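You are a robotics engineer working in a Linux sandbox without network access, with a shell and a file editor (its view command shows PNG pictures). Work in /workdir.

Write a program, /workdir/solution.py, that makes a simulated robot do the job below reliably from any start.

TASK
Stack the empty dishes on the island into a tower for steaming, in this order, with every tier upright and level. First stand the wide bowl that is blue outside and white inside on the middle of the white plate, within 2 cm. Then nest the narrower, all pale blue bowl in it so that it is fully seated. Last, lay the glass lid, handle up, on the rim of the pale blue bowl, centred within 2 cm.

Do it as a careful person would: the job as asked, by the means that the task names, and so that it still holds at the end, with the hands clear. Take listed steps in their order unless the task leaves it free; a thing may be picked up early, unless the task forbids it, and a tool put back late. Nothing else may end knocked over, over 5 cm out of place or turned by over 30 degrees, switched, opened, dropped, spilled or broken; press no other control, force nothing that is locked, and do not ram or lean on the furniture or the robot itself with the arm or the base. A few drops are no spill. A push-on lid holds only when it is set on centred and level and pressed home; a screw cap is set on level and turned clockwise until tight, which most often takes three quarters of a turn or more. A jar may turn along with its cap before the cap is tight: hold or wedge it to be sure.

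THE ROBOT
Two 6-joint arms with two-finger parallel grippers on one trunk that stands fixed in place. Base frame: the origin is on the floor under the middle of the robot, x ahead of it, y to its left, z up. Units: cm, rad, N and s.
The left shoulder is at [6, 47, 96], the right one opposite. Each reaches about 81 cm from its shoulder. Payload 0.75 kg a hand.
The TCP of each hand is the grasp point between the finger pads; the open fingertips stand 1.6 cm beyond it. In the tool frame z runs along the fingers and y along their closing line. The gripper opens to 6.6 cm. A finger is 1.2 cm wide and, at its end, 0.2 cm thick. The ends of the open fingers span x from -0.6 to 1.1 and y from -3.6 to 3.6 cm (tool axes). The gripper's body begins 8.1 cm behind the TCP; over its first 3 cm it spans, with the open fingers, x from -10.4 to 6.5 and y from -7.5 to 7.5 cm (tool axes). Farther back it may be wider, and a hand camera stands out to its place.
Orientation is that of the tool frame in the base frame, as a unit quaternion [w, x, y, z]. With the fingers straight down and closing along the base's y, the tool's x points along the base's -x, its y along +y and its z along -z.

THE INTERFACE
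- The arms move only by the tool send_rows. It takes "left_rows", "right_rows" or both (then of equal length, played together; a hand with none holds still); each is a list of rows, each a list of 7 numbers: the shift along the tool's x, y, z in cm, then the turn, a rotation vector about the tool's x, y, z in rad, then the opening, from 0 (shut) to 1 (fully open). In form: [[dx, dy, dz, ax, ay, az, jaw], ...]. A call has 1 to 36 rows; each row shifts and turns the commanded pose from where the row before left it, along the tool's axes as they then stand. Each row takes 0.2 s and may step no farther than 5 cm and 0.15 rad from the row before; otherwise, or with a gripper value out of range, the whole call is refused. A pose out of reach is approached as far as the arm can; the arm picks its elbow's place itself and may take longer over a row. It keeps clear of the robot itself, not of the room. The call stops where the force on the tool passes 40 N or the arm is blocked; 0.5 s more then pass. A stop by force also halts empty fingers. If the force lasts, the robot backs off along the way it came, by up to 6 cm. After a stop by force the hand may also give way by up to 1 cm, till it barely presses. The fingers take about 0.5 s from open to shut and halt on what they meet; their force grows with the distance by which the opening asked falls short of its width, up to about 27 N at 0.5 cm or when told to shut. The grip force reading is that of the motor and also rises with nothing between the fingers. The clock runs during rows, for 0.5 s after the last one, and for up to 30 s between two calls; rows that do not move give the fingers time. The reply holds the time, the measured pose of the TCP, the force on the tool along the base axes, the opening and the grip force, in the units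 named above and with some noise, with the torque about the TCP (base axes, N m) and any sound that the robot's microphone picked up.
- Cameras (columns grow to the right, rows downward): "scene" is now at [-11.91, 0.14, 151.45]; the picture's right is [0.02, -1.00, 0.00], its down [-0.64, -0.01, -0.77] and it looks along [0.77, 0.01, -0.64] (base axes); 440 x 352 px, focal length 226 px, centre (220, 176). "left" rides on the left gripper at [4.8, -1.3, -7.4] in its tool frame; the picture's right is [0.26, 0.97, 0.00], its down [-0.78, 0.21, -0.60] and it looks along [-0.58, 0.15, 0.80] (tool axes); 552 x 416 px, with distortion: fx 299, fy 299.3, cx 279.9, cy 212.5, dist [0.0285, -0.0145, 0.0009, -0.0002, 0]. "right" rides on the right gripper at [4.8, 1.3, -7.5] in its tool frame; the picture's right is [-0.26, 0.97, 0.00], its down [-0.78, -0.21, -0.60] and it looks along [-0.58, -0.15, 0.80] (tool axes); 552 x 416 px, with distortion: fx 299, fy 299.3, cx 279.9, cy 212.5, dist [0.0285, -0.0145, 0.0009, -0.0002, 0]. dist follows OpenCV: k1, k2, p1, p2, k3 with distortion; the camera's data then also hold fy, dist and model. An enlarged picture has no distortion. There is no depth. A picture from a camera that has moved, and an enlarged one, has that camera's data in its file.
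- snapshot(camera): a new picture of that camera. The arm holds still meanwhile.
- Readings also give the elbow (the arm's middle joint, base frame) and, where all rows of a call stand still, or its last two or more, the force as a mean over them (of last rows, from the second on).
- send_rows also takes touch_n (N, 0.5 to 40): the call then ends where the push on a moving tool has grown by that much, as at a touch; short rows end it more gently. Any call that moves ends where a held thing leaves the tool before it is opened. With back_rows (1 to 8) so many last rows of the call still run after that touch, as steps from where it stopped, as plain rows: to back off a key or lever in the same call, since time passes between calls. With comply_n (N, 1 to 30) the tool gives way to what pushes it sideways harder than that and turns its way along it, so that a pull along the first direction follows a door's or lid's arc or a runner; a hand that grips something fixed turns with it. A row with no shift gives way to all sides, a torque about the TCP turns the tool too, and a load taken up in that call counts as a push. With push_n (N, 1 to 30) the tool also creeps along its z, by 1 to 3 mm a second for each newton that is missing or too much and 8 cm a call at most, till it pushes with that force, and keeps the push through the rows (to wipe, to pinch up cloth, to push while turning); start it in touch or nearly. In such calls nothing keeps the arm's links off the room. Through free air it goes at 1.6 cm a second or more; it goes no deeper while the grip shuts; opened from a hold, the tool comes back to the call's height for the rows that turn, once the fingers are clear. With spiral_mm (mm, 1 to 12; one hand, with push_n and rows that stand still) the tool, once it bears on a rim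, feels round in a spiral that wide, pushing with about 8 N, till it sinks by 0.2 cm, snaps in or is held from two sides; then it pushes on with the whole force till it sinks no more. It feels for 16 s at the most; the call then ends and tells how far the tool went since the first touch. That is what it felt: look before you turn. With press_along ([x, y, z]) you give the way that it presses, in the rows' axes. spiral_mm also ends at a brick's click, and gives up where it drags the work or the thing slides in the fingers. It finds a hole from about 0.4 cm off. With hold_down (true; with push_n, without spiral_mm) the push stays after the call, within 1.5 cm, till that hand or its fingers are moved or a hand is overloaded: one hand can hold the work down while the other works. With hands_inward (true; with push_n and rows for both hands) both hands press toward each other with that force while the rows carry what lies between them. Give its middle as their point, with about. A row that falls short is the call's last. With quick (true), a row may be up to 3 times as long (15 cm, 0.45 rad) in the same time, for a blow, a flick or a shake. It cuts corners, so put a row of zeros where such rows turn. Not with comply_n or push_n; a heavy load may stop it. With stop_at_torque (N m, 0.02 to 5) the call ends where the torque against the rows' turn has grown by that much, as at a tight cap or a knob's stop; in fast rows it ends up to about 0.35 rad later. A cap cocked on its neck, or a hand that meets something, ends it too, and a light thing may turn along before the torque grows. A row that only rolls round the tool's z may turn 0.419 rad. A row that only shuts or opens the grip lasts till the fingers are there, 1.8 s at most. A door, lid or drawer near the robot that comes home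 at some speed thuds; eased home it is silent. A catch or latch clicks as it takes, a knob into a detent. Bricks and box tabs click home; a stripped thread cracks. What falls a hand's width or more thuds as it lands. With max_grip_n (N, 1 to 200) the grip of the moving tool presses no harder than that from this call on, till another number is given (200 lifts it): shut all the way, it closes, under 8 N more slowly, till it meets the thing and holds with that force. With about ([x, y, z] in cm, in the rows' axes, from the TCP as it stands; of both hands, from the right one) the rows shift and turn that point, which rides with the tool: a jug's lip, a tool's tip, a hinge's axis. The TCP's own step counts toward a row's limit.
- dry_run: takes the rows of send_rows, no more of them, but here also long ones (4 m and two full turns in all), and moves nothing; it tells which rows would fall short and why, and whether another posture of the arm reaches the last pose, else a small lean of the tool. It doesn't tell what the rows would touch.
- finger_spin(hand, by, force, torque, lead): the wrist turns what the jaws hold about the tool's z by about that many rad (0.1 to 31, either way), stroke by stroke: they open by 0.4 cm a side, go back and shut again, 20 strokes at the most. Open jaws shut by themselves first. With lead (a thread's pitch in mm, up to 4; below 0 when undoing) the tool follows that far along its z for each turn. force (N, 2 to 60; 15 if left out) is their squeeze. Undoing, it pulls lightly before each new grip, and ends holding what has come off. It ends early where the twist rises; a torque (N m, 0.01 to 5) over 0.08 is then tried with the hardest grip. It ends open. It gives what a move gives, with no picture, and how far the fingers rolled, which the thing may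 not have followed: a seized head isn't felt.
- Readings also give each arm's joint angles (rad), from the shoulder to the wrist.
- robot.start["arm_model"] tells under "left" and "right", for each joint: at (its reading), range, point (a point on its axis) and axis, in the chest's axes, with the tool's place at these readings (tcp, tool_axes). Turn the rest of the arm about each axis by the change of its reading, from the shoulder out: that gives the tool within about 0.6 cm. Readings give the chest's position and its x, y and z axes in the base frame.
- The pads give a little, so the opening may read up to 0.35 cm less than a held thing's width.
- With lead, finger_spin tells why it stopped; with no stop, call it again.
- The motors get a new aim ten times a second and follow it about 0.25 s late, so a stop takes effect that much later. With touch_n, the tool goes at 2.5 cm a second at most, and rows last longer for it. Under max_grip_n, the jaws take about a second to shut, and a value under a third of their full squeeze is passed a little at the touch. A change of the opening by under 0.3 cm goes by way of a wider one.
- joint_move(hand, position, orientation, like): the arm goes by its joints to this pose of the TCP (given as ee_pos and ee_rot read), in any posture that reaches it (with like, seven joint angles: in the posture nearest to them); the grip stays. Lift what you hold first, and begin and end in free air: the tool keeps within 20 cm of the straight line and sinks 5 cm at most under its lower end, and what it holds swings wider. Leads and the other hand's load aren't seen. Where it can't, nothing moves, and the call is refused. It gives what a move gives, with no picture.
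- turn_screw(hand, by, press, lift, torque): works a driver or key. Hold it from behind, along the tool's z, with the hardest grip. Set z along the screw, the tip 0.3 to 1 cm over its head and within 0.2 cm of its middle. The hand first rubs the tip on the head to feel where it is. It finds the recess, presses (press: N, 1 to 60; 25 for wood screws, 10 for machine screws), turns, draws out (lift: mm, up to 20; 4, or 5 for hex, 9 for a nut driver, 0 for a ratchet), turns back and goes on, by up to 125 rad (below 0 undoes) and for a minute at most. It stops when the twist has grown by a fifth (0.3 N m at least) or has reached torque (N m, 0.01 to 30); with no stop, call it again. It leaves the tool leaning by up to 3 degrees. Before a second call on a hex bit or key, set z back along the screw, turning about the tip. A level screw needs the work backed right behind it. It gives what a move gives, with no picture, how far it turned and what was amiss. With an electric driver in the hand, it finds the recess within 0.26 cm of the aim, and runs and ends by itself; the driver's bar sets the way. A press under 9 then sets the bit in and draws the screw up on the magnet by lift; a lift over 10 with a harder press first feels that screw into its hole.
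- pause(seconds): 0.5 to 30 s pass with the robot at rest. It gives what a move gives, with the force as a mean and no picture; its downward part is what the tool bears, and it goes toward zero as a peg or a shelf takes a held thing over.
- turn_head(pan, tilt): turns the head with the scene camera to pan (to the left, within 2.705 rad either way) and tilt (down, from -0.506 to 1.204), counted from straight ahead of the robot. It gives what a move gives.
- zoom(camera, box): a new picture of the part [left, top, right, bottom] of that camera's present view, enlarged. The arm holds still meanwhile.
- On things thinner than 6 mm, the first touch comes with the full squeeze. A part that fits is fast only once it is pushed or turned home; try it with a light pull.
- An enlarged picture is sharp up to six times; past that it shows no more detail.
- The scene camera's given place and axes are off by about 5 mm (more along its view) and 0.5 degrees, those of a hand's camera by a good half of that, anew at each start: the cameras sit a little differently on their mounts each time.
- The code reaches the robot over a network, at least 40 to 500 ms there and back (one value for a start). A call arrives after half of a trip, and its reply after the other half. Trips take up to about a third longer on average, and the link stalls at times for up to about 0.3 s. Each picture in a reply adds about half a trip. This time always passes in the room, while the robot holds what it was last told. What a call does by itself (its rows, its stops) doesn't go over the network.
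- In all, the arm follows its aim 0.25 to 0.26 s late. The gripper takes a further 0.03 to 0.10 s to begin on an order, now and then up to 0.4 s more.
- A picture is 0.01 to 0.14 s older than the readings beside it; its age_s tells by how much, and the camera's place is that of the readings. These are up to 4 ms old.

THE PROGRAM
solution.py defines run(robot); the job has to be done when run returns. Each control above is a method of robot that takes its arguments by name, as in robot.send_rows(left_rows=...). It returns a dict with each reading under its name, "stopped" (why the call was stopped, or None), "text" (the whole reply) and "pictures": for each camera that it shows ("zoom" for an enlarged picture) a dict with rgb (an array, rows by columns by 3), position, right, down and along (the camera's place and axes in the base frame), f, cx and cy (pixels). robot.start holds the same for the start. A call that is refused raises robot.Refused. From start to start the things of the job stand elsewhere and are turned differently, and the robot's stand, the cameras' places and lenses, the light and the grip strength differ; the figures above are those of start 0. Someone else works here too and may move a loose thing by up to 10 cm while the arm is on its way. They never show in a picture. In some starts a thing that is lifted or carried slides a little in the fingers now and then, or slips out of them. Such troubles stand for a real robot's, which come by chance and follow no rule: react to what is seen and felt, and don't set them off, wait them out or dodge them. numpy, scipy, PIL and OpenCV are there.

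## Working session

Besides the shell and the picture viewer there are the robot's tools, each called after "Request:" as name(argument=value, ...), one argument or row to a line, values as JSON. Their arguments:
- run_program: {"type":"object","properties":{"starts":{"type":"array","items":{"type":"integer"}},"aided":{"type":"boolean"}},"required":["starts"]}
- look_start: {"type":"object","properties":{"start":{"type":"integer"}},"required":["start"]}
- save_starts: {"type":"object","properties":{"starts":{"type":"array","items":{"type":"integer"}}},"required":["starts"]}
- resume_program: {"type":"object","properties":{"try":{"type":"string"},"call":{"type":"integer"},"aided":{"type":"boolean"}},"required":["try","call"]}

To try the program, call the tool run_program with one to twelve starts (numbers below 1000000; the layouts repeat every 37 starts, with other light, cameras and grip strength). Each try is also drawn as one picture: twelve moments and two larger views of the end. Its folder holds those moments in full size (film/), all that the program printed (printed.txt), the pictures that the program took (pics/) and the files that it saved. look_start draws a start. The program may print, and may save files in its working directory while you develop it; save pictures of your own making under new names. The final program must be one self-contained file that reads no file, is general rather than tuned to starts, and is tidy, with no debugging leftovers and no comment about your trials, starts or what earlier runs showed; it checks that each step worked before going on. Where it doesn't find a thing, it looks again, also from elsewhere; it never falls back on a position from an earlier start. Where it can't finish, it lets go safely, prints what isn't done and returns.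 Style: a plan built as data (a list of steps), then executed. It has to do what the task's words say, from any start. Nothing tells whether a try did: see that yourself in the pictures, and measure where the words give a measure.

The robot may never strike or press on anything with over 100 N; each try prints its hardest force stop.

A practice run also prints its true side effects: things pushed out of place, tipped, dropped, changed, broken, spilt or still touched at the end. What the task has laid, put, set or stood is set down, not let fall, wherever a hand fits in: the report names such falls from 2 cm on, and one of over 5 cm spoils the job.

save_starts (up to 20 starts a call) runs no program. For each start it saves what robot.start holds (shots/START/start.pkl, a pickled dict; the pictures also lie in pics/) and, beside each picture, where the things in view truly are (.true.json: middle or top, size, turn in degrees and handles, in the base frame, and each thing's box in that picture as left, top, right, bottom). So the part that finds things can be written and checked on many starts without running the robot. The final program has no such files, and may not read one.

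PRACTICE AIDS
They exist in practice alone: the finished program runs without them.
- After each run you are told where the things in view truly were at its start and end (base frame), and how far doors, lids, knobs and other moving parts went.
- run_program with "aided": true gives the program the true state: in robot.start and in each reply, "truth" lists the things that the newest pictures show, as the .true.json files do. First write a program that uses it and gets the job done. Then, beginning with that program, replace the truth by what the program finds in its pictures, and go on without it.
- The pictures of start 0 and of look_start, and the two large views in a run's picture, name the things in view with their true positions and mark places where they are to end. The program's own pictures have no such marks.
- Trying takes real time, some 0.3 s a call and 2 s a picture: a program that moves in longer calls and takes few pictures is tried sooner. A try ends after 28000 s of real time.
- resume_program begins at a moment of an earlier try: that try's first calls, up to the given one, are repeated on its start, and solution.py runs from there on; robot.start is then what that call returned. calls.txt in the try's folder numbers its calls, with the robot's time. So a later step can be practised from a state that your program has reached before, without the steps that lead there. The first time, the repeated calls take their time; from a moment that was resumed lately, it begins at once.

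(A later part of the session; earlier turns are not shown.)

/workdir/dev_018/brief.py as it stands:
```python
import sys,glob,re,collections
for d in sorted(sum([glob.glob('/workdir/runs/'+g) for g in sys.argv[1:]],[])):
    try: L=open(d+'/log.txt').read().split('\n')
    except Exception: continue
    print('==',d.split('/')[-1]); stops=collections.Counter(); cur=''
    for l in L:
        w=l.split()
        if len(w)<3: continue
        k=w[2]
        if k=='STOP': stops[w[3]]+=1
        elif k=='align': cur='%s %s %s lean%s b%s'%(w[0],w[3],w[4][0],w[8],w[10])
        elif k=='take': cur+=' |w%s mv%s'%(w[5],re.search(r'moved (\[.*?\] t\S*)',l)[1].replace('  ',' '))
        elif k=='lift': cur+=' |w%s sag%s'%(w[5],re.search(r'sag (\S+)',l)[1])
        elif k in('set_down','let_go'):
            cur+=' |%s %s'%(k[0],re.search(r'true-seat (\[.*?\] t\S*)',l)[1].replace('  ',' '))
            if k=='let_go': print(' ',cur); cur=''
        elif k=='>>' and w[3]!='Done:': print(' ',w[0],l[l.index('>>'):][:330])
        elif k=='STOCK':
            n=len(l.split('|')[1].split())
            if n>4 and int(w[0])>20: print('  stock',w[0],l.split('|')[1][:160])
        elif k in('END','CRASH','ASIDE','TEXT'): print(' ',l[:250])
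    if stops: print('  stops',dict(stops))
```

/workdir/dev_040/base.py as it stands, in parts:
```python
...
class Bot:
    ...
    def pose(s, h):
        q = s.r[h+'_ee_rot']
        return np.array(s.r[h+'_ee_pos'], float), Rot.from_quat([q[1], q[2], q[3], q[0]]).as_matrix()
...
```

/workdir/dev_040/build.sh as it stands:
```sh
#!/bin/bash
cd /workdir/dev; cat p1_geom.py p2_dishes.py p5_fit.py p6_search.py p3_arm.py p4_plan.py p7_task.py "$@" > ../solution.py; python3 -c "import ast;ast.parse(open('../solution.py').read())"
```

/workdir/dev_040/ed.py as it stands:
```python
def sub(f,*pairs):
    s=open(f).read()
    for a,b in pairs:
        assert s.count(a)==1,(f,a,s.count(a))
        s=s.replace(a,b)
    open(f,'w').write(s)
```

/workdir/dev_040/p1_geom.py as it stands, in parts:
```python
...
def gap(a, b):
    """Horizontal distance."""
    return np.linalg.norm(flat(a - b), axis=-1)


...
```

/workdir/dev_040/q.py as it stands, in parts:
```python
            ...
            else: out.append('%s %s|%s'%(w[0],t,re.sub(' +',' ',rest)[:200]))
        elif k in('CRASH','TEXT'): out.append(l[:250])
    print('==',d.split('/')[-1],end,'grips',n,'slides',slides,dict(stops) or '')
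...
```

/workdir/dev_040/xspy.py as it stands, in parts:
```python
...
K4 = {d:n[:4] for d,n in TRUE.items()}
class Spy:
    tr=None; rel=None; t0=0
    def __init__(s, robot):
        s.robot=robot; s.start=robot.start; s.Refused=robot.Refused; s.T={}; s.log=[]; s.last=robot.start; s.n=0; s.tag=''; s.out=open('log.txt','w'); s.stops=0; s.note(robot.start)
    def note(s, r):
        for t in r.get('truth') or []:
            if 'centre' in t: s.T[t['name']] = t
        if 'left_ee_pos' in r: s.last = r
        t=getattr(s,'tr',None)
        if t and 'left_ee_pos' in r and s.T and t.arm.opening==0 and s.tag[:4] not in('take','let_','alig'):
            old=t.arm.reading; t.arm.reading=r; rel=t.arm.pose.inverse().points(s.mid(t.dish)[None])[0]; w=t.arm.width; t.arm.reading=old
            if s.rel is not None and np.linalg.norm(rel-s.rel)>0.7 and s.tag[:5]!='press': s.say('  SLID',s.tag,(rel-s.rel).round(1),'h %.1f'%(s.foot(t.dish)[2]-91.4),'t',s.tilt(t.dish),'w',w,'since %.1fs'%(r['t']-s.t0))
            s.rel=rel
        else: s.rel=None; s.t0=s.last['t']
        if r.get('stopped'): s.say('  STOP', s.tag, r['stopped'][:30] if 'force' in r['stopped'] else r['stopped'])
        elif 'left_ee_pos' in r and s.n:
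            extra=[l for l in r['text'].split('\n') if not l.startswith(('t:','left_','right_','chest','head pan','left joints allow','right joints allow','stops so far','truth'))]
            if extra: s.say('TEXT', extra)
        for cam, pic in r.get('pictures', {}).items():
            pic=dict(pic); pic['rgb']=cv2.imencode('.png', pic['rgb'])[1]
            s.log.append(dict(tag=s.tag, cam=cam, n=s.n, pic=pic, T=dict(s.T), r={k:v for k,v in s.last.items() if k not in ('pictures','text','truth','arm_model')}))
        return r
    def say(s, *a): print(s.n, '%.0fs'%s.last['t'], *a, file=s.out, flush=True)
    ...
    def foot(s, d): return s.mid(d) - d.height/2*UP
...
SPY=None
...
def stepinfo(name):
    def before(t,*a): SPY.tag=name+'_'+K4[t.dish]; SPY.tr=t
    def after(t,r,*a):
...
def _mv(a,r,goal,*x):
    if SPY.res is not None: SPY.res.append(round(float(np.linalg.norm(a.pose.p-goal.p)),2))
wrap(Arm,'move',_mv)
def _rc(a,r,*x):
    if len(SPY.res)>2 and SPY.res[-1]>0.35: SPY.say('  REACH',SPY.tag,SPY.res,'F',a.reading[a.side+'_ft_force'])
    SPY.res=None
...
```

Request:
run_program(
  starts=[326,327,328,329,330,331,332,333,334,335,336,344],
  aided=true,
)

```text
start 326: the program ran to its end; ended at 225 s after 183 calls; force stops 0; side effects: none; picture: runs/045_start326/film.png
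truly, at the start (base frame, cm): cereal bowl middle [35.9, -8.8, 94.8], turned -98.0 degrees; side plate middle [57.7, 13.5, 92.4], turned 178.0 degrees; pale blue serving bowl middle [48.0, 31.4, 95.6], turned -90.0 degrees; spare bowl top [35.9, -8.8, 92.2], turned -98.0 degrees; saucepan lid middle [64.6, -9.9, 94.3], turned -90.0 degrees; skillet middle [48.3, -57.4, 100.5], turned 100.0 degrees; vent key middle [38.1, -30.2, 92.0], slid to -0.0 (shut 0.0, open 0.2); near burner grate middle [51.8, -57.1, 94.1], turned -90.0 degrees
truly, at the end (base frame, cm): cereal bowl middle [58.1, 12.8, 95.4], turned -82.0 degrees; side plate middle [57.7, 13.5, 92.4], turned 178.0 degrees; pale blue serving bowl middle [58.2, 12.8, 97.0], turned -88.0 degrees; spare bowl top [58.1, 12.8, 92.8], turned -82.0 degrees; saucepan lid middle [57.9, 12.6, 104.1], turned -1.0 degrees; skillet middle [48.3, -57.4, 100.5], turned 100.0 degrees; near burner grate middle [51.8, -57.1, 94.1], turned -90.0 degrees
truly, parts that move: vent key slides from 0 (shut) to 2 (open) mm: -0 at the start, -0 to -0 on the way, -0 at the end; island spoon drawer slides from 0 (shut) to 360 (open) mm: 0 at the start, 0 to 0 on the way, 0 at the end; island utensil drawer slides from 0 (shut) to 360 (open) mm: 0 at the start, 0 to 0 on the way, 0 at the end; downdraft vent slides from 0 (shut) to 200 (open) mm: -0 at the start, -0 to -0 on the way, -0 at the end

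start 327: the program ran to its end; ended at 185 s after 166 calls; force stops 0; side effects: none; picture: runs/045_start327/film.png
truly, at the start (base frame, cm): cereal bowl middle [36.8, -19.0, 94.8], turned 55.0 degrees; side plate middle [50.0, 5.2, 92.4], turned -90.0 degrees; pale blue serving bowl middle [43.0, 25.2, 95.6], turned -90.0 degrees; spare bowl top [36.8, -19.0, 92.2], turned 55.0 degrees; saucepan lid middle [59.0, -14.8, 94.3], turned -90.0 degrees; vent key middle [33.1, -35.2, 92.0], slid to -0.0 (shut 0.0, open 0.2)
truly, at the end (base frame, cm): cereal bowl middle [51.2, 5.0, 95.4], turned 3.0 degrees; side plate middle [50.0, 5.2, 92.4], turned -90.0 degrees; pale blue serving bowl middle [51.1, 5.0, 97.0], turned -93.0 degrees; spare bowl top [51.2, 5.0, 92.8], turned 3.0 degrees; saucepan lid middle [51.2, 5.0, 104.1], turned -101.0 degrees; skillet middle [43.3, -62.4, 100.5], turned 100.0 degrees; near burner grate middle [46.8, -62.1, 94.1], turned -90.0 degrees
truly, parts that move: vent key slides from 0 (shut) to 2 (open) mm: -0 at the start, -0 to -0 on the way, -0 at the end; island spoon drawer slides from 0 (shut) to 360 (open) mm: 0 at the start, 0 to 0 on the way, 0 at the end; downdraft vent slides from 0 (shut) to 200 (open) mm: -0 at the start, -0 to -0 on the way, -0 at the end; island utensil drawer slides from 0 (shut) to 360 (open) mm: 0 at the start, 0 to 0 on the way, 0 at the end

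start 328: the program ran to its end; ended at 244 s after 178 calls; force stops 0; side effects: none; picture: runs/045_start328/film.png
truly, at the start (base frame, cm): cereal bowl middle [34.8, -1.3, 94.8], turned -179.0 degrees; side plate middle [54.5, 15.8, 92.4], turned 178.0 degrees; pale blue serving bowl middle [43.0, 34.1, 95.6], turned -90.0 degrees; spare bowl top [34.8, -1.3, 92.2], turned -179.0 degrees; saucepan lid middle [65.2, -12.1, 94.3], turned -109.0 degrees; skillet middle [43.3, -52.4, 100.5], turned 100.0 degrees; near burner grate middle [46.8, -52.1, 94.1], turned -90.0 degrees; vent key middle [33.1, -25.2, 92.0], slid to -0.0 (shut 0.0, open 0.2)
truly, at the end (base frame, cm): cereal bowl middle [54.4, 15.6, 95.4], turned -172.0 degrees; side plate middle [54.5, 15.8, 92.4], turned 178.0 degrees; pale blue serving bowl middle [54.6, 15.7, 97.0], turned -82.0 degrees; spare bowl top [54.4, 15.6, 92.8], turned -172.0 degrees; saucepan lid middle [54.5, 15.9, 104.1], turned -28.0 degrees; skillet middle [43.3, -52.4, 100.5], turned 100.0 degrees; near burner grate middle [46.8, -52.1, 94.1], turned -90.0 degrees; island utensil drawer middle [45.4, 52.0, 75.5], slid to 0.0 (shut 0.0, open 36.0)
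truly, parts that move: vent key slides from 0 (shut) to 2 (open) mm: -0 at the start, -0 to -0 on the way, -0 at the end; island utensil drawer slides from 0 (shut) to 360 (open) mm: 0 at the start, 0 to 0 on the way, 0 at the end; island spoon drawer slides from 0 (shut) to 360 (open) mm: 0 at the start, 0 to 0 on the way, 0 at the end; downdraft vent slides from 0 (shut) to 200 (open) mm: -0 at the start, -0 to -0 on the way, -0 at the end; near left burner knob turns from 0 (shut) to 250 (open) degrees: 0 at the start, 0 to 0 on the way, 0 at the end

start 329: the program ran to its end; ended at 165 s after 153 calls; force stops 0; side effects: none; picture: runs/045_start329/film.png
truly, at the start (base frame, cm): cereal bowl middle [39.0, -23.1, 94.8], turned -90.0 degrees; side plate middle [50.0, -5.1, 92.4], turned -90.0 degrees; pale blue serving bowl middle [43.0, 14.9, 95.6], turned -90.0 degrees; spare bowl top [39.0, -23.1, 92.2], turned -90.0 degrees; saucepan lid middle [64.9, -30.1, 94.3], turned 59.0 degrees; vent key middle [33.1, -45.2, 92.0], slid to -0.0 (shut 0.0, open 0.2)
truly, at the end (base frame, cm): cereal bowl middle [49.5, -4.8, 95.4], turned -98.0 degrees; side plate middle [50.0, -5.1, 92.4], turned -90.0 degrees; pale blue serving bowl middle [49.4, -4.7, 97.0], turned -78.0 degrees; saucepan lid middle [49.3, -4.8, 104.1], turned 69.0 degrees; near burner grate middle [46.8, -72.1, 94.1], turned -90.0 degrees; skillet middle [43.3, -72.4, 100.5], turned 100.0 degrees
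truly, parts that move: vent key slides from 0 (shut) to 2 (open) mm: -0 at the start, -0 to -0 on the way, -0 at the end; island spoon drawer slides from 0 (shut) to 360 (open) mm: 0 at the start, 0 to 0 on the way, 0 at the end; downdraft vent slides from 0 (shut) to 200 (open) mm: -0 at the start, -0 to -0 on the way, -0 at the end; island utensil drawer slides from 0 (shut) to 360 (open) mm: 0 at the start, 0 to 0 on the way, 0 at the end

start 330: the program ran to its end; ended at 203 s after 148 calls; force stops 0; side effects: none; picture: runs/045_start330/film.png
truly, at the start (base frame, cm): cereal bowl middle [42.2, -13.0, 94.8], turned -90.0 degrees; side plate middle [53.2, 5.0, 92.4], turned -90.0 degrees; pale blue serving bowl middle [46.2, 25.0, 95.6], turned -90.0 degrees; spare bowl top [42.2, -13.0, 92.2], turned -90.0 degrees; saucepan lid middle [67.8, -20.7, 94.3], turned 150.0 degrees; vent key middle [33.1, -45.2, 92.0], slid to -0.0 (shut 0.0, open 0.2)
truly, at the end (base frame, cm): cereal bowl middle [53.2, 4.6, 95.4], turned -121.0 degrees; side plate middle [53.2, 5.0, 92.4], turned -90.0 degrees; pale blue serving bowl middle [53.3, 4.6, 97.0], turned -89.0 degrees; spare bowl top [53.2, 4.6, 92.8], turned -121.0 degrees; saucepan lid middle [53.1, 4.5, 104.1], turned 159.0 degrees; near burner grate middle [46.8, -72.1, 94.1], turned -90.0 degrees; skillet middle [43.3, -72.4, 100.5], turned 100.0 degrees
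truly, parts that move: vent key slides from 0 (shut) to 2 (open) mm: -0 at the start, -0 to -0 on the way, -0 at the end; island spoon drawer slides from 0 (shut) to 360 (open) mm: 0 at the start, 0 to 0 on the way, 0 at the end; island utensil drawer slides from 0 (shut) to 360 (open) mm: 0 at the start, 0 to 0 on the way, 0 at the end; downdraft vent slides from 0 (shut) to 200 (open) mm: -0 at the start, -0 to -0 on the way, -0 at the end

start 331: the program ran to its end; ended at 270 s after 236 calls; force stops 0; side effects: none; picture: runs/045_start331/film.png
truly, at the start (base frame, cm): cereal bowl middle [31.4, -15.4, 94.8], turned -81.0 degrees; side plate middle [52.9, 9.1, 92.4], turned -91.0 degrees; pale blue serving bowl middle [43.0, 28.4, 95.6], turned -90.0 degrees; spare bowl top [31.4, -15.4, 92.2], turned -81.0 degrees; saucepan lid middle [60.6, -15.9, 94.3], turned 105.0 degrees; vent key middle [33.1, -35.2, 92.0], slid to -0.0 (shut 0.0, open 0.2)
truly, at the end (base frame, cm): cereal bowl middle [52.9, 8.9, 95.4], turned -92.0 degrees; side plate middle [52.9, 9.1, 92.4], turned -90.0 degrees; pale blue serving bowl middle [52.8, 9.0, 97.0], turned -85.0 degrees; spare bowl top [52.9, 8.9, 92.8], turned -92.0 degrees; saucepan lid middle [52.7, 8.9, 104.1], turned 106.0 degrees; skillet middle [43.3, -62.4, 100.5], turned 100.0 degrees; near burner grate middle [46.8, -62.1, 94.1], turned -90.0 degrees
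truly, parts that move: vent key slides from 0 (shut) to 2 (open) mm: -0 at the start, -0 to -0 on the way, -0 at the end; island spoon drawer slides from 0 (shut) to 360 (open) mm: 0 at the start, 0 to 0 on the way, 0 at the end; island utensil drawer slides from 0 (shut) to 360 (open) mm: 0 at the start, 0 to 0 on the way, 0 at the end; downdraft vent slides from 0 (shut) to 200 (open) mm: -0 at the start, -0 to -0 on the way, -0 at the end

start 332: the program ran to its end; ended at 280 s after 248 calls; force stops 0; side effects: none; picture: runs/045_start332/film.png
truly, at the start (base frame, cm): cereal bowl middle [47.3, -10.3, 94.8], turned -3.0 degrees; side plate middle [61.9, 10.0, 92.4], turned -90.0 degrees; pale blue serving bowl middle [54.9, 30.0, 95.6], turned -90.0 degrees; spare bowl top [47.3, -10.3, 92.2], turned -3.0 degrees; saucepan lid middle [72.3, -21.0, 94.3], turned -109.0 degrees; vent key middle [48.1, -40.2, 92.0], slid to -0.0 (shut 0.0, open 0.2); skillet middle [58.3, -67.4, 100.5], turned 100.0 degrees; near burner grate middle [61.8, -67.1, 94.1], turned -90.0 degrees
truly, at the end (base frame, cm): cereal bowl middle [62.5, 9.7, 95.4], turned 31.0 degrees; side plate middle [61.9, 10.0, 92.4], turned -90.0 degrees; pale blue serving bowl middle [62.6, 9.6, 97.0], turned -93.0 degrees; spare bowl top [62.5, 9.7, 92.8], turned 31.0 degrees; saucepan lid middle [62.6, 9.6, 104.1], turned -30.0 degrees; vent key middle [48.1, -40.2, 92.0], slid to -0.0 (shut 0.0, open 0.2); skillet middle [58.3, -67.4, 100.5], turned 100.0 degrees; near burner grate middle [61.8, -67.1, 94.1], turned -90.0 degrees
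truly, parts that move: vent key slides from 0 (shut) to 2 (open) mm: -0 at the start, -0 to -0 on the way, -0 at the end; island spoon drawer slides from 0 (shut) to 360 (open) mm: 0 at the start, 0 to 0 on the way, 0 at the end; downdraft vent slides from 0 (shut) to 200 (open) mm: -0 at the start, -0 to -0 on the way, -0 at the end; island utensil drawer slides from 0 (shut) to 360 (open) mm: 0 at the start, 0 to 0 on the way, 0 at the end

start 333: the program ran to its end; ended at 324 s after 267 calls; force stops 0; side effects: none; picture: runs/045_start333/film.png
truly, at the start (base frame, cm): cereal bowl middle [49.1, -24.3, 94.8], turned -117.0 degrees; side plate middle [65.5, 5.0, 92.4], turned -83.0 degrees; pale blue serving bowl middle [58.0, 23.3, 95.6], turned -90.0 degrees; spare bowl top [49.1, -24.3, 92.2], turned -117.0 degrees; saucepan lid middle [73.1, -17.1, 94.3], turned -179.0 degrees
truly, at the end (base frame, cm): cereal bowl middle [65.3, 4.6, 95.4], turned -50.0 degrees; side plate middle [65.5, 5.0, 92.4], turned -83.0 degrees; pale blue serving bowl middle [65.4, 4.5, 97.0], turned -71.0 degrees; spare bowl top [65.3, 4.6, 92.8], turned -50.0 degrees; saucepan lid middle [65.4, 4.2, 104.1], turned -37.0 degrees; vent key middle [48.1, -40.2, 92.0], slid to -0.0 (shut 0.0, open 0.2); skillet middle [58.3, -67.4, 100.5], turned 100.0 degrees; near burner grate middle [61.8, -67.1, 94.1], turned -90.0 degrees
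truly, parts that move: vent key slides from 0 (shut) to 2 (open) mm: -0 at the start, -0 to -0 on the way, -0 at the end; island spoon drawer slides from 0 (shut) to 360 (open) mm: 0 at the start, 0 to 0 on the way, 0 at the end; downdraft vent slides from 0 (shut) to 200 (open) mm: -0 at the start, -0 to -0 on the way, -0 at the end; island utensil drawer slides from 0 (shut) to 360 (open) mm: 0 at the start, 0 to 0 on the way, 0 at the end

start 334: the program ran to its end; ended at 275 s after 231 calls; force stops 0; side effects: none; picture: runs/045_start334/film.png
truly, at the start (base frame, cm): cereal bowl middle [47.4, -14.6, 94.8], turned -172.0 degrees; side plate middle [66.9, 10.3, 92.4], turned 4.0 degrees; pale blue serving bowl middle [53.0, 28.6, 95.6], turned -90.0 degrees; spare bowl top [47.4, -14.6, 92.2], turned -172.0 degrees; saucepan lid middle [69.0, -11.4, 94.3], turned -90.0 degrees; vent key middle [43.1, -25.2, 92.0], slid to -0.0 (shut 0.0, open 0.2)
truly, at the end (base frame, cm): cereal bowl middle [67.6, 9.9, 95.4], turned -165.0 degrees; side plate middle [66.9, 10.3, 92.4], turned 4.0 degrees; pale blue serving bowl middle [67.7, 9.9, 97.0], turned -70.0 degrees; spare bowl top [67.6, 9.9, 92.8], turned -165.0 degrees; saucepan lid middle [67.8, 9.8, 104.1], turned 84.0 degrees; skillet middle [53.3, -52.4, 100.5], turned 100.0 degrees; near burner grate middle [56.8, -52.1, 94.1], turned -90.0 degrees
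truly, parts that move: vent key slides from 0 (shut) to 2 (open) mm: -0 at the start, -0 to -0 on the way, -0 at the end; island spoon drawer slides from 0 (shut) to 360 (open) mm: 0 at the start, 0 to 0 on the way, 0 at the end; downdraft vent slides from 0 (shut) to 200 (open) mm: -0 at the start, -0 to -0 on the way, -0 at the end; island utensil drawer slides from 0 (shut) to 360 (open) mm: 0 at the start, 0 to 0 on the way, 0 at the end

start 335: the program ran to its end; ended at 203 s after 168 calls; force stops 0; side effects: none; picture: runs/045_start335/film.png
truly, at the start (base frame, cm): cereal bowl middle [37.9, -13.0, 94.8], turned -90.0 degrees; side plate middle [48.9, 5.0, 92.4], turned -90.0 degrees; pale blue serving bowl middle [41.9, 25.0, 95.6], turned -90.0 degrees; spare bowl top [37.9, -13.0, 92.2], turned -90.0 degrees; saucepan lid middle [63.0, -19.4, 94.3], turned -155.0 degrees
truly, at the end (base frame, cm): cereal bowl middle [49.4, 5.0, 95.4], turned -84.0 degrees; side plate middle [48.9, 5.0, 92.4], turned -90.0 degrees; pale blue serving bowl middle [49.4, 5.0, 97.0], turned -90.0 degrees; spare bowl top [49.4, 5.0, 92.8], turned -84.0 degrees; saucepan lid middle [48.7, 5.0, 104.1], turned -155.0 degrees; near burner grate middle [51.8, -72.1, 94.1], turned -90.0 degrees; skillet middle [48.3, -72.4, 100.5], turned 100.0 degrees
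truly, parts that move: vent key slides from 0 (shut) to 2 (open) mm: -0 at the start, -0 to -0 on the way, -0 at the end; island spoon drawer slides from 0 (shut) to 360 (open) mm: 0 at the start, 0 to 0 on the way, 0 at the end; downdraft vent slides from 0 (shut) to 200 (open) mm: -0 at the start, -0 to -0 on the way, -0 at the end; island utensil drawer slides from 0 (shut) to 360 (open) mm: 0 at the start, 0 to 0 on the way, 0 at the end

start 336: the program ran to its end; ended at 291 s after 287 calls; force stops 0; side effects: none; picture: runs/045_start336/film.png
truly, at the start (base frame, cm): cereal bowl middle [36.6, -15.8, 94.8], turned -179.0 degrees; side plate middle [46.2, 15.0, 92.4], turned -90.0 degrees; pale blue serving bowl middle [39.2, 35.0, 95.6], turned -90.0 degrees; spare bowl top [36.6, -15.8, 92.2], turned -179.0 degrees; saucepan lid middle [64.0, -8.8, 94.3], turned 76.0 degrees; vent key middle [33.1, -35.2, 92.0], slid to -0.0 (shut 0.0, open 0.2); skillet middle [43.3, -62.4, 100.5], turned 100.0 degrees; near burner grate middle [46.8, -62.1, 94.1], turned -90.0 degrees
truly, at the end (base frame, cm): cereal bowl middle [46.2, 14.7, 95.4], turned -179.0 degrees; side plate middle [46.2, 15.0, 92.4], turned -90.0 degrees; pale blue serving bowl middle [46.3, 14.7, 97.0], turned -96.0 degrees; spare bowl top [46.2, 14.7, 92.8], turned -179.0 degrees; saucepan lid middle [46.2, 14.7, 104.1], turned 155.0 degrees; skillet middle [43.3, -62.4, 100.5], turned 100.0 degrees; near burner grate middle [46.8, -62.1, 94.1], turned -90.0 degrees
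truly, parts that move: vent key slides from 0 (shut) to 2 (open) mm: -0 at the start, -0 to -0 on the way, -0 at the end; island spoon drawer slides from 0 (shut) to 360 (open) mm: 0 at the start, 0 to 0 on the way, 0 at the end; downdraft vent slides from 0 (shut) to 200 (open) mm: -0 at the start, -0 to -0 on the way, -0 at the end; island utensil drawer slides from 0 (shut) to 360 (open) mm: 0 at the start, 0 to 0 on the way, 0 at the end

start 344: the program ran to its end; ended at 215 s after 181 calls; force stops 1, the hardest at 40 N; side effects: none; picture: runs/045_start344/film.png
truly, at the start (base frame, cm): cereal bowl middle [40.3, -17.8, 94.8], turned 33.0 degrees; side plate middle [55.0, 8.5, 92.4], turned -90.0 degrees; pale blue serving bowl middle [48.0, 28.5, 95.6], turned -90.0 degrees; spare bowl top [40.3, -17.8, 92.2], turned 33.0 degrees; saucepan lid middle [64.0, -11.5, 94.3], turned -90.0 degrees; vent key middle [38.1, -30.2, 92.0], slid to -0.0 (shut 0.0, open 0.2)
truly, at the end (base frame, cm): cereal bowl middle [55.4, 8.1, 95.4], turned 2.0 degrees; side plate middle [55.0, 8.5, 92.4], turned -90.0 degrees; pale blue serving bowl middle [55.5, 8.0, 97.0], turned -91.0 degrees; spare bowl top [55.4, 8.1, 92.8], turned 2.0 degrees; saucepan lid middle [55.1, 7.8, 104.1], turned -33.0 degrees; skillet middle [48.3, -57.4, 100.5], turned 100.0 degrees; near burner grate middle [51.8, -57.1, 94.1], turned -90.0 degrees
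truly, parts that move: vent key slides from 0 (shut) to 2 (open) mm: -0 at the start, -0 to -0 on the way, -0 at the end; island spoon drawer slides from 0 (shut) to 360 (open) mm: 0 at the start, 0 to 0 on the way, 0 at the end; downdraft vent slides from 0 (shut) to 200 (open) mm: -0 at the start, -0 to -0 on the way, -0 at the end; island utensil drawer slides from 0 (shut) to 360 (open) mm: 0 at the start, 0 to 0 on the way, 0 at the end
```

```bash
cd /workdir/dev; python3 q.py '045*'
```

```text
== 045_start326 183 calls off [0.8, 0.1, 0.4] z [92.0, 92.85, 101.2] t0,0,0,0 grips 4 slides 1 
== 045_start327 166 calls off [1.2, 0.1, 0.1] z [92.0, 92.85, 101.2] t0,0,0,0 grips 4 slides 0 
    73 moved:pale
== 045_start328 178 calls off [0.2, 0.2, 0.2] z [92.0, 92.85, 101.2] t0,0,0,0 grips 4 slides 1 
== 045_start329 153 calls off [0.6, 0.1, 0.1] z [92.0, 92.85, 101.2] t0,0,0,0 grips 3 slides 0 
    66 moved:pale
== 045_start330 148 calls off [0.4, 0.1, 0.2] z [92.0, 92.85, 101.2] t0,0,0,0 grips 3 slides 0 
== 045_start331 236 calls off [0.2, 0.1, 0.1] z [92.0, 92.85, 101.2] t0,0,0,0 grips 5 slides 0 
    172 glass lid: the arm was stopped while carrying it | L0.82/267 side[52.9 9.1 91.4]t0 cere[52.9 8.9 92. ]t0 pale[52.8 9. 92.85]t0 sauc[ 52.6 9.5 104.6]t2
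== 045_start332 248 calls off [0.7, 0.1, 0.0] z [92.0, 92.85, 101.2] t0,0,0,0 grips 5 slides 1 
    24 moved:wide
== 045_start333 267 calls off [0.4, 0.1, 0.3] z [92.0, 92.85, 101.2] t0,0,0,0 grips 6 slides 4 
    31 moved:wide
    50 cere r lean5 b0.93>0.95/L42>42 set [-0.8, 1.4, 0.4] t8
== 045_start334 231 calls off [0.8, 0.1, 0.1] z [92.0, 92.85, 101.2] t0,0,0,0 grips 5 slides 2 {'try_hold_sauc': 1}
    132 OUT try_hold_sauc [3. 0. 1.3] h -0.0 t 0 w 0.0 since 4.4s
    133 glass lid: it slipped out of the fingers | side[66.9 10.3 91.4]t0 cere[67.6 9.9 92. ]t0 pale[67.7 9.9 92.85]t0 sauc[ 66.9 -12. 91.4]t0
== 045_start335 168 calls off [0.5, 0.0, 0.7] z [92.0, 92.85, 101.2] t0,0,0,0 grips 3 slides 0 
    24 moved:wide
== 045_start336 287 calls off [0.3, 0.1, 0.1] z [92.0, 92.85, 101.2] t0,0,0,0 grips 7 slides 0 
    29 moved:wide
== 045_start344 181 calls off [0.6, 0.1, 0.4] z [92.0, 92.85, 101.2] t0,0,0,0 grips 4 slides 2 {'bring_cere': 1}
```

```bash
cd /workdir/dev; grep -B12 -A12 'was stopped' ../runs/045_start331/log.txt | cut -c1-220; echo; python3 brief.py '045_start336' | cut -c1-260; python3 brief.py '045_start327' | cut -c1-260;  python3 brief.py '045_start331' | cut -c1-260
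```

```text
124 137s   bring    sauc w 3.68 true-seat [0.7 0.6 2.9] t1 est [-0.41  0.03  2.94] t1 | L0.81/303
131 144s   press    sauc w 3.68 true-seat [ 1.3  0.7 -0. ] t0 est [-0.13  0.04  1.35] t0 | L0.79/293
132 144s   set_down sauc w 3.68 true-seat [ 1.3  0.7 -0. ] t0 est [ 0.24  0.24 -0.  ] t1 | L0.82/290
140 156s   let_go   sauc w 6.58 true-seat [ 0.4  1.4 -0. ] t0 est [ 0.24  0.24 -0.  ] t1 | 
144 156s STOCK side[-1.  -0.6  0. ] t0/0 cere[-1.  -0.5  0. ] t0/0 pale[-1.1 -0.5  0. ] t0/0 sauc[-1.1 -0.6  0. ] t0/0 | S0.87/98 C0.92/153 P0.91/259 L0.85/392
148 162s   align    sauc left cost 1.0 lean -40 bend 1.08>0.80/L44>43 bias [-0.   0.1 -0.1 -0.5  0.6 -0.7] | L0.83/385 L0.76/323
161 178s   take     sauc w 3.71 moved [-0.2 -0.1  0. ] t0 | L0.80/299 L0.77/274
161 178s   draw_in  sauc w 3.71 true-seat [-19.6 -17.7  -9.8] t0 est [-19.41 -17.7   -9.8 ] t0 drawn 0.2 | 
163 179s   try_hold sauc w 3.71 true-seat [-19.8 -17.4  -7.2] t1 est [-19.78 -17.48  -7.22] t1 slid 0.3 | L0.84/263
164 182s   lift     sauc w 3.71 true-seat [-20.5 -15.9   2.9] t0 est [-20.46 -15.93   2.86] t0 slid 0.3 sag 0 | 
166 186s   bring    sauc w 3.71 true-seat [-1.1  1.2  2.8] t1 est [-1.01  1.23  2.7 ] t1 | L0.84/270 C0.92/119
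172 192s   REACH set_down_sauc [0.27, 0.49, 0.58, 1.21] F [-8.2, 5.1, -14.5]
172 192s >> glass lid: the arm was stopped while carrying it | L0.82/267 side[52.9  9.1 91.4]t0 cere[52.9  8.9 92. ]t0 pale[52.8   9.   92.85]t0 sauc[ 52.6   9.5 104.6]t2
173 192s   lift     sauc w 3.71 true-seat [20.62 19.04 13.4 ] t0 est [19.67 18.45 13.31] t1 slid 0.5 sag 0 | 
175 197s   bring    sauc w 3.71 true-seat [-0.38  2.24 12.9 ] t1 est [-1.29  1.72 12.76] t1 | L0.80/270
182 207s   press    sauc w 3.71 true-seat [ 1.12  0.44 -0.  ] t0 est [-0.13  0.11  1.49] t0 | L0.78/264
183 207s   set_down sauc w 3.71 true-seat [ 1.12  0.44 -0.  ] t0 est [ 0.16 -0.42 -0.  ] t2 | L0.80/260
183 207s   put_back sauc w 3.71 true-seat [ 1.12  0.44 -0.  ] t0 est [ 0.16 -0.42 -0.  ] t2 | 
191 221s   let_go   sauc w 6.60 true-seat [ 1.12  0.34 -0.  ] t0 est [ 0.16 -0.42 -0.  ] t2 | 
195 221s STOCK side[-0.9 -0.6  0. ] t0/0 cere[-1.1 -0.5  0. ] t0/0 pale[-1.1 -0.5  0. ] t0/0 sauc[-1.1 -0.6  0. ] t0/0 | S0.85/98 C0.95/154 P0.94/259 L0.84/386
199 227s   align    sauc left cost 1.0 lean -40 bend 1.07>0.80/L44>43 bias [-0.   0.1 -0.1 -0.6  0.5 -1. ] | L0.85/384 L0.79/312
211 242s   take     sauc w 3.71 moved [-0.1  0.   0. ] t0 | L0.77/295 L0.79/267
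211 242s   draw_in  sauc w 3.71 true-seat [-19.5 -17.9  -9.8] t0 est [-19.33 -17.96  -9.8 ] t0 drawn 0.1 | 
214 244s   try_hold sauc w 3.71 true-seat [-19.4 -17.8  -6.2] t1 est [-19.33 -17.89  -6.16] t1 slid 0.0 | L0.82/268
215 247s   lift     sauc w 3.71 true-seat [-20.4 -15.7   2.9] t0 est [-20.39 -15.65   3.07] t0 slid 0.0 sag 1 | 

== 045_start336
  29 >> wide blue and white bowl: it has been moved | C0.11/262 side[46.2 15.  91.4]t0 cere[ 34.  -23.   91.4]t0 pale[39.2  35.   91.45]t0 sauc[64.  -8.8 91.4]t0
  24 cere l lean-35 b0.79>1.32/L48>38 |l [-12.2 -38.  -0.6] t0
  stock 42  S1.00/150 C0.16/265 P0.93/309 L0.84/336 C0.97/278
  48 cere r lean-5 b1.28>0.88/L32>40 |w1.09 mv[-0.2 0.3 0. ] t0 |slid-0.0 |w1.07 sag3 |s [0.2 0. 0.2] t4 |l [ 0.  0.1 -0. ] t0
  90 cere l lean-5 b0.92>1.12/L43>38 |w0.99 mv[0. 0.1 0. ] t0 |slid0.0 |w0.96 sag3 |s [-0.1 -0.1 0.1] t2 |l [-0.1 -0.2 0. ] t0
  127 pale l lean0 b1.58>0.94/L27>40 |w0.36 mv[-0.4 0.1 0. ] t2 |slid0.2 |w0.38 sag3 |s [0.3 0.1 0. ] t2 |l [0.1 0. 0. ] t0
  169 sauc r lean-55 b0.91>1.54/L49>35 |w3.77 mv[-0.1 0.1 0. ] t0 |slid-0.1 |w3.77 sag1 |s [ 0.3 0.2 -0. ] t0 |l [ 0.3 0.2 -0. ] t0
  209 sauc l lean-25 b0.85>1.02/L45>37 |w3.75 mv[0.1 0.1 0. ] t0 |slid0.1 |w3.75 sag0 |s [-0.2 -0.2 0. ] t1 |l [-1.5 -0.6 0. ] t0
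  250 sauc l lean-15 b0.91>0.86/L37>38 |w3.90 mv[0.2 0.2 0. ] t0 |slid0.3 |w3.90 sag0 |s [0. 0. 0.] t0 |l [-0.1 0.  0. ] t0
  END 287 290s off [0.3, 0.1, 0.1] z [92.0, 92.85, 101.2] ['0', '0', '0', '0']
== 045_start327
  24 cere r lean30 b1.61>0.81/L30>47 |w1.03 mv[-0.4 -0.1 0.1] t1 |slid-0.2 |w0.98 sag8 |s [0.4 0. 0.2] t3 |l [0.5 0.1 0. ] t0
  73 >> pale blue bowl: it has been moved | P0.17/316 side[50.   5.2 91.4]t0 cere[50.5  5.3 92. ]t0 pale[44.8  20.3  91.45]t0 sauc[ 59.  -14.8  91.4]t0
  68 pale l lean-10 b1.68>0.79/L28>44 |l [-5.7 15. -1.4] t0
  87 pale l lean-10 b1.54>0.81/L31>44 |w0.39 mv[-0.7 -0.1 0.1] t3 |slid-0.1 |w0.36 sag4 |s [0.2 0. 0.1] t3 |l [-0.2 0.  0. ] t0
  127 sauc r lean-60 b1.30>0.86/L43>47 |w3.85 mv[-0.4 0.2 0. ] t0 |slid0.2 |w3.85 sag1 |s [0.1 0.1 0. ] t0 |l [0.1 0. 0. ] t0
  END 166 184s off [1.2, 0.1, 0.1] z [92.0, 92.85, 101.2] ['0', '0', '0', '0']
== 045_start331
  24 cere l lean-25 b0.79>0.92/L47>44 |w0.96 mv[-0.1 -0.4 0.2] t3 |slid-0.1 |w0.95 sag5 |s [-0.3 -0.2 0.1] t1 |l [-0.2 -0.3 0. ] t0
  68 pale l lean-15 b1.76>0.88/L26>43 |w0.51 mv[ 0.2 -0.1 0. ] t1 |slid0.2 |w0.50 sag2 |s [0.2 0. 0. ] t2 |l [-0.1 0.1 0. ] t0
  108 sauc r lean-35 b0.82>1.73/L46>30 |w3.68 mv[-0.3 0.1 0. ] t0 |slid0.5 |w3.68 sag1 |s [ 1.3 0.7 -0. ] t0 |l [ 0.4 1.4 -0. ] t0
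  172 >> glass lid: the arm was stopped while carrying it | L0.82/267 side[52.9  9.1 91.4]t0 cere[52.9  8.9 92. ]t0 pale[52.8   9.   92.85]t0 sauc[ 52.6   9.5 104.6]t2
  148 sauc l lean-40 b1.08>0.80/L44>43 |w3.71 mv[-0.2 -0.1 0. ] t0 |slid0.3 |w3.71 sag0 |w3.71 sag0 |s [ 1.12 0.44 -0. ] t0 |l [ 1.12 0.34 -0. ] t0
  199 sauc l lean-40 b1.07>0.80/L44>43 |w3.71 mv[-0.1 0.  0. ] t0 |slid0.0 |w3.71 sag1 |s [-0.1 -0.2 0. ] t0 |l [-0.1 -0.1 0. ] t0
  END 236 269s off [0.2, 0.1, 0.1] z [92.0, 92.85, 101.2] ['0', '0', '0', '0']
```

```bash
cd /workdir/runs; ls 045_start331 | head; sed -n '166,174p' 045_start331/calls.txt | cut -c1-400; echo; grep -A14 '^209 ' 045_start336/log.txt | cut -c1-200; cat ../dev/t_mc.py; cat ../dev/vlib.py
```

```text
calls.txt
film
film.png
log.pkl
log.txt
pics
printed.txt
solution.py
166 186.5 s zoom
167 187.8 s send_rows
168 187.9 s zoom
169 188.9 s send_rows
170 189.8 s send_rows
171 190.7 s send_rows
172 191.5 s send_rows
173 192.5 s send_rows
174 196.8 s send_rows

209 217s   align    sauc left cost 0.7 lean -25 bend 0.85>1.02/L45>37 bias [-1.4 -0.4  0.1  3.8 -1.   1.5] | L0.71/354 L0.75/350
219 227s   take     sauc w 3.75 moved [0.1 0.1 0. ] t0 | L0.74/309 L0.77/244
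219 227s   draw_in  sauc w 3.75 true-seat [-11.9 -21.4  -9.8] t0 est [-11.94 -21.38  -9.8 ] t0 drawn 0.1 | 
221 229s   try_hold sauc w 3.75 true-seat [-12.5 -20.5  -7. ] t1 est [-12.29 -20.46  -7.13] t1 slid 0.1 | L0.83/248
223 233s   lift     sauc w 3.75 true-seat [-15.2 -16.    3. ] t1 est [-14.97 -15.88   2.9 ] t0 slid 0.1 sag 0 | 
225 236s   bring    sauc w 3.77 true-seat [-0.1  0.   2.7] t1 est [0.19 0.03 2.49] t1 | L0.80/277 C0.90/125
234 244s   press    sauc w 3.77 true-seat [-0.2 -0.2  0. ] t1 est [-0.08 -0.06  1.28] t0 | L0.78/276
235 244s   set_down sauc w 3.77 true-seat [-0.2 -0.2  0. ] t1 est [-0.05 -0.06 -0.  ] t1 | L0.78/281
242 254s   let_go   sauc w 6.58 true-seat [-1.5 -0.6  0. ] t0 est [-0.05 -0.06 -0.  ] t1 | 
246 254s STOCK side[0.1 0.  0. ] t0/0 pale[-0.3 -0.1  0. ] t0/0 sauc[-0.3 -0.   0. ] t0/0 cere[-0.1  0.1  0. ] t0/0 | S0.87/98 C0.76/101 P0.82/189 L0.86/343
250 258s   align    sauc left cost 0.4 lean -15 bend 0.91>0.86/L37>38 bias [-1.4 -0.4  0.2  3.8 -0.9  1.5] | L0.83/334 L0.76/379
260 268s   take     sauc w 3.90 moved [0.2 0.2 0. ] t0 | L0.82/325 L0.82/283
260 268s   draw_in  sauc w 3.90 true-seat [-1.3 -0.4  0. ] t0 est [-1.49 -0.55 -0.  ] t0 drawn 0.3 | 
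262 269s   try_hold sauc w 3.90 true-seat [-2.2  0.3  2.7] t1 est [-1.92  0.39  2.47] t1 slid 0.3 | L0.80/278
263 270s   lift     sauc w 3.90 true-seat [-2.2  0.2  2.8] t1 est [-1.99  0.31  2.5 ] t1 slid 0.3 sag 0 | 
from vlib import *
from multiprocessing import Pool
def job(s):
    T={}
    for c in ['scene','left','right']:
        for t in json.load(open(f'../shots/{s}/pics/000_{c}.true.json'))['things']: T[t['name']]=t
    rb=types.SimpleNamespace(Refused=KeyError,start=pickle.load(open(f'../shots/{s}/start.pkl','rb')))
    ref=[np.array(T[n]['centre'][:2])+off for n,off in (('vent key',(0,0)),('near burner grate',(-13.7,26.9)),('skillet',(-10.2,27.2))) if n in T]
    key=ref[0] if ref else {0:(48.1,-30.2),36:(48.1,-40.2)}[s]
    rng=np.random.default_rng(s); out=[]
    for trial in range(int(sys.argv[1])):
        k=Kitchen(rb); k.where={d:upright([*T[n]['centre'][:2],COUNTER_Z]) for d,n in TRUE.items()}
        k.fixtures[HOB]=upright([key[0]-10,key[1]+3.3,COUNTER_Z])
        def free(own,pose):
            r=own.radius+1.5
            x,y=np.mgrid[key[0]-10+r:key[0]+40-r,key[1]+4+r:55]; P=np.c_[x.ravel(),y.ravel(),np.full(x.size,COUNTER_Z)]
            for d,p in k.others(own).items(): P=P[gap(P,p.p)>d.radius+r]
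            return P
        k.head.map=lambda: types.SimpleNamespace(free_spots=free)
        victim=LID; todo=True; o=''
        try:
            for d in DISHES[1:] if trial>2 else DISHES[1:]:
                if DISHES.index(d)<DISHES.index(victim): k.where[d]=k.resting(d,k.where[PLATE].p); continue
                if d is not victim: break
                for _ in range(100):
                    p=k.where[d].p+rng.uniform(5,10)*heading(rng.uniform(0,7))
                    if k.room(d,upright(p))>d.radius+0.5 and p[1]-d.radius_below(2)>key[1]+4 and p[0]-d.radius>key[0]-10: k.where[d]=upright(p); break
                o='%s %s D%.0f'%(d.name[:4],p[:2].round(),min(gap(p,a.shoulder) for a in k.arms))
                for n in range(4):
                    t=next_transfer(k,d,True); c=t.carry
                    looks=plan_looks(c.arm,d,c.start@c.grip,k.obstacles())
                    o+=' %s%.0f/%d'%(c.arm.side[0],c.cost,len(looks)); k.where[d]=upright(c.end.p)
                    if not looks: raise Mishap('no looks')
                    if t.base: break
                else: raise Mishap('loop')
                if n>1 or c.cost>11: out.append('%d: %s'%(s,o))
        except Mishap as e: out.append('%d: %s FAIL %s'%(s,o,str(e)[:8]))
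    return out
if __name__=='__main__':
    R=sum(Pool(2).map(job,range(37)),[]); print('\n'.join(R)); print(len(R),'of',37*int(sys.argv[1]))
import sys,glob,pickle,re,time,types,json
from sheet import load, sheet
exec(''.join(open('/workdir/dev/'+f).read() for f in ['p1_geom.py','p2_dishes.py','p5_fit.py','p6_search.py','p3_arm.py','p4_plan.py','p7_task.py']))
np.set_printoptions(precision=2,suppress=True,linewidth=200)
TRUE = {PLATE:'side plate', WIDE:'cereal bowl', PALE:'pale blue serving bowl', LID:'saucepan lid'}
KEY = {v[:4]:k for k,v in TRUE.items()}
RB=types.SimpleNamespace(start=pickle.load(open('/workdir/shots/0/start.pkl','rb')))
ARMS={s:Arm(RB,s) for s in ('left','right')}
def V(e): return View(e['pic'],camera_pose(e['pic']))
def tfoot(e,d): return np.array(e['T'][TRUE[d]]['centre'],float)-d.height/2*UP
def armat(e,side):
    a=ARMS[side]; a.reading=e['r']; return a
def draw(view,dish,pose,im=None,col=(255,0,0),scale=2,balls=None,others=()):
    if im is None: im=cv2.resize(view.rgb.astype(np.uint8),None,fx=scale,fy=scale,interpolation=cv2.INTER_CUBIC)
    P,_=edges(view,dish,pose)
    seen=np.ones(len(P),bool)
    if balls is not None and len(P): seen&=~hidden(P,view.eye,*balls)
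    for o,op in others: seen&=~walled_off(P,view.eye,o.shells,op)
    for u in view.pixels(P[seen]): cv2.circle(im,tuple(int(x*16) for x in (u+.5)*scale-.5),24,col,-1,cv2.LINE_AA,4)
    return im
```

```bash
cd /workdir/dev; PYTHONPATH=. python3 - <<'E'
from ed import sub
sub('xspy.py',
("        if r.get('stopped'): s.say(",
"""        if t and 'left_ee_pos' in r and s.T:
            now=(s.foot(t.dish), np.array(r[t.arm.side+'_ee_pos']), r[t.arm.side+'_width'], Rotation.from_quat(np.roll(r[t.arm.side+'_ee_rot'],-1)).as_matrix())
            if s.tag[:4]=='let_' and s.was is not None and gap(now[0],s.was[0])>0.5: s.say('  DRAG',s.tag,'call',s.n-s.n0,(now[0]-s.was[0]).round(1),'hand',(now[1]-s.was[1]).round(1),'w',s.was[2],now[2],'y',now[3][:,1].round(1),'z',now[3][:,2].round(1),'F',r[t.arm.side+'_ft_force'])
            s.was=now
        if r.get('stopped'): s.say("""),
("    tr=None; rel=None; t0=0","    tr=None; rel=None; t0=0; was=None; n0=0"),
("SPY.tag=name+'_'+K4[t.dish]; SPY.tr=t","SPY.tag=name+'_'+K4[t.dish]; SPY.tr=t; SPY.n0=SPY.n"),
("    if SPY.res is not None: SPY.res.append(round(float(np.linalg.norm(a.pose.p-goal.p)),2))","    if SPY.res is not None: SPY.res.append((a.pose.p-goal.p).round(2))"),
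("    if len(SPY.res)>2 and SPY.res[-1]>0.35: SPY.say('  REACH',SPY.tag,SPY.res,","    if len(SPY.res)>2 and np.linalg.norm(SPY.res[-1])>0.35: SPY.say('  REACH',SPY.tag,*SPY.res,"),
)
sub('q.py',("elif k in('CRASH','TEXT')","elif k in('CRASH','TEXT','DRAG')"))
E
./build.sh xspy.py; grep -h REACH ../runs/04[345]*/log.txt | cut -c1-150 | awk '{print}' | head -60
```

```text
46 53s   REACH set_down_cere [0.43, 0.36, 0.33, 0.39] F [-16.3, -18.2, -9.5]
87 102s   REACH set_down_pale [0.41, 0.28, 0.35, 0.58] F [-15.6, 12.2, -11.2]
172 237s   REACH set_down_sauc [0.4, 0.32, 0.51, 0.51] F [23.2, -16.2, 3.6]
71 97s   REACH set_down_cere [0.26, 0.2, 0.24, 0.37] F [17.7, 18.9, -0.6]
148 215s   REACH bring_sauc [0.68, 0.68, 0.38] F [3.1, 3.3, -10.4]
117 155s   REACH set_down_cere [0.49, 0.24, 0.28, 0.42] F [-19.2, 14.6, -10.4]
159 214s   REACH set_down_pale [0.55, 0.47, 0.35, 0.55] F [-1.8, 1.8, -7.2]
131 148s   REACH take_sauc [0.32, 0.23, 0.2, 0.63] F [-16.7, -9.7, -3.6]
74 78s   REACH set_down_cere [0.24, 0.49, 0.28, 0.67] F [24.3, 17.7, -0.4]
112 130s   REACH set_down_pale [0.44, 0.69, 0.41, 0.96] F [-6.1, 4.4, -10.7]
175 206s   REACH press_sauc [0.34, 0.43, 0.23, 0.42] F [21.1, 16.6, 4.2]
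86 112s   REACH set_down_pale [0.31, 0.34, 0.41, 0.53] F [-4.7, 4.6, -7.8]
35 38s   REACH take_cere [0.2, 0.24, 0.24, 0.39] F [15.3, -26.9, -1.0]
34 41s   REACH take_cere [0.32, 0.29, 0.24, 0.37] F [-4.5, 7.3, -1.5]
172 192s   REACH set_down_sauc [0.27, 0.49, 0.58, 1.21] F [-8.2, 5.1, -14.5]
147 158s   REACH set_down_pale [0.35, 0.33, 0.41, 0.58] F [-13.9, 9.1, -4.3]
```

Request:
run_program(
  starts=[336,331],
  aided=true,
)

```text
start 336: the program ran to its end; ended at 219 s after 213 calls; force stops 0; side effects: none; picture: runs/046_start336/film.png
truly, at the start (base frame, cm): cereal bowl middle [36.6, -15.8, 94.8], turned -179.0 degrees; side plate middle [46.2, 15.0, 92.4], turned -90.0 degrees; pale blue serving bowl middle [39.2, 35.0, 95.6], turned -90.0 degrees; spare bowl top [36.6, -15.8, 92.2], turned -179.0 degrees; saucepan lid middle [64.0, -8.8, 94.3], turned 76.0 degrees; vent key middle [33.1, -35.2, 92.0], slid to -0.0 (shut 0.0, open 0.2); skillet middle [43.3, -62.4, 100.5], turned 100.0 degrees; near burner grate middle [46.8, -62.1, 94.1], turned -90.0 degrees
truly, at the end (base frame, cm): cereal bowl middle [46.1, 14.7, 95.4], turned 156.0 degrees; side plate middle [46.2, 15.0, 92.4], turned -90.0 degrees; pale blue serving bowl middle [46.2, 14.6, 97.0], turned -106.0 degrees; spare bowl top [46.1, 14.7, 92.8], turned 156.0 degrees; saucepan lid middle [46.1, 14.4, 104.1], turned 146.0 degrees; skillet middle [43.3, -62.4, 100.5], turned 100.0 degrees; near burner grate middle [46.8, -62.1, 94.1], turned -90.0 degrees
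truly, parts that move: vent key slides from 0 (shut) to 2 (open) mm: -0 at the start, -0 to -0 on the way, -0 at the end; island spoon drawer slides from 0 (shut) to 360 (open) mm: 0 at the start, 0 to 0 on the way, 0 at the end; downdraft vent slides from 0 (shut) to 200 (open) mm: -0 at the start, -0 to -0 on the way, -0 at the end; island utensil drawer slides from 0 (shut) to 360 (open) mm: 0 at the start, 0 to 0 on the way, 0 at the end

start 331: the program ran to its end; ended at 229 s after 204 calls; force stops 0; side effects: none; picture: runs/046_start331/film.png
truly, at the start (base frame, cm): cereal bowl middle [31.4, -15.4, 94.8], turned -81.0 degrees; side plate middle [52.9, 9.1, 92.4], turned -91.0 degrees; pale blue serving bowl middle [43.0, 28.4, 95.6], turned -90.0 degrees; spare bowl top [31.4, -15.4, 92.2], turned -81.0 degrees; saucepan lid middle [60.6, -15.9, 94.3], turned 105.0 degrees; vent key middle [33.1, -35.2, 92.0], slid to -0.0 (shut 0.0, open 0.2)
truly, at the end (base frame, cm): cereal bowl middle [52.7, 9.2, 95.4], turned -90.0 degrees; side plate middle [52.9, 9.1, 92.4], turned -91.0 degrees; pale blue serving bowl middle [52.6, 9.2, 97.0], turned -85.0 degrees; spare bowl top [52.7, 9.2, 92.8], turned -90.0 degrees; saucepan lid middle [52.3, 9.2, 104.1], turned 101.0 degrees; skillet middle [43.3, -62.4, 100.5], turned 100.0 degrees; near burner grate middle [46.8, -62.1, 94.1], turned -90.0 degrees
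truly, parts that move: vent key slides from 0 (shut) to 2 (open) mm: -0 at the start, -0 to -0 on the way, -0 at the end; island spoon drawer slides from 0 (shut) to 360 (open) mm: 0 at the start, 0 to 0 on the way, 0 at the end; island utensil drawer slides from 0 (shut) to 360 (open) mm: 0 at the start, 0 to 0 on the way, 0 at the end; downdraft vent slides from 0 (shut) to 200 (open) mm: -0 at the start, -0 to -0 on the way, -0 at the end
```

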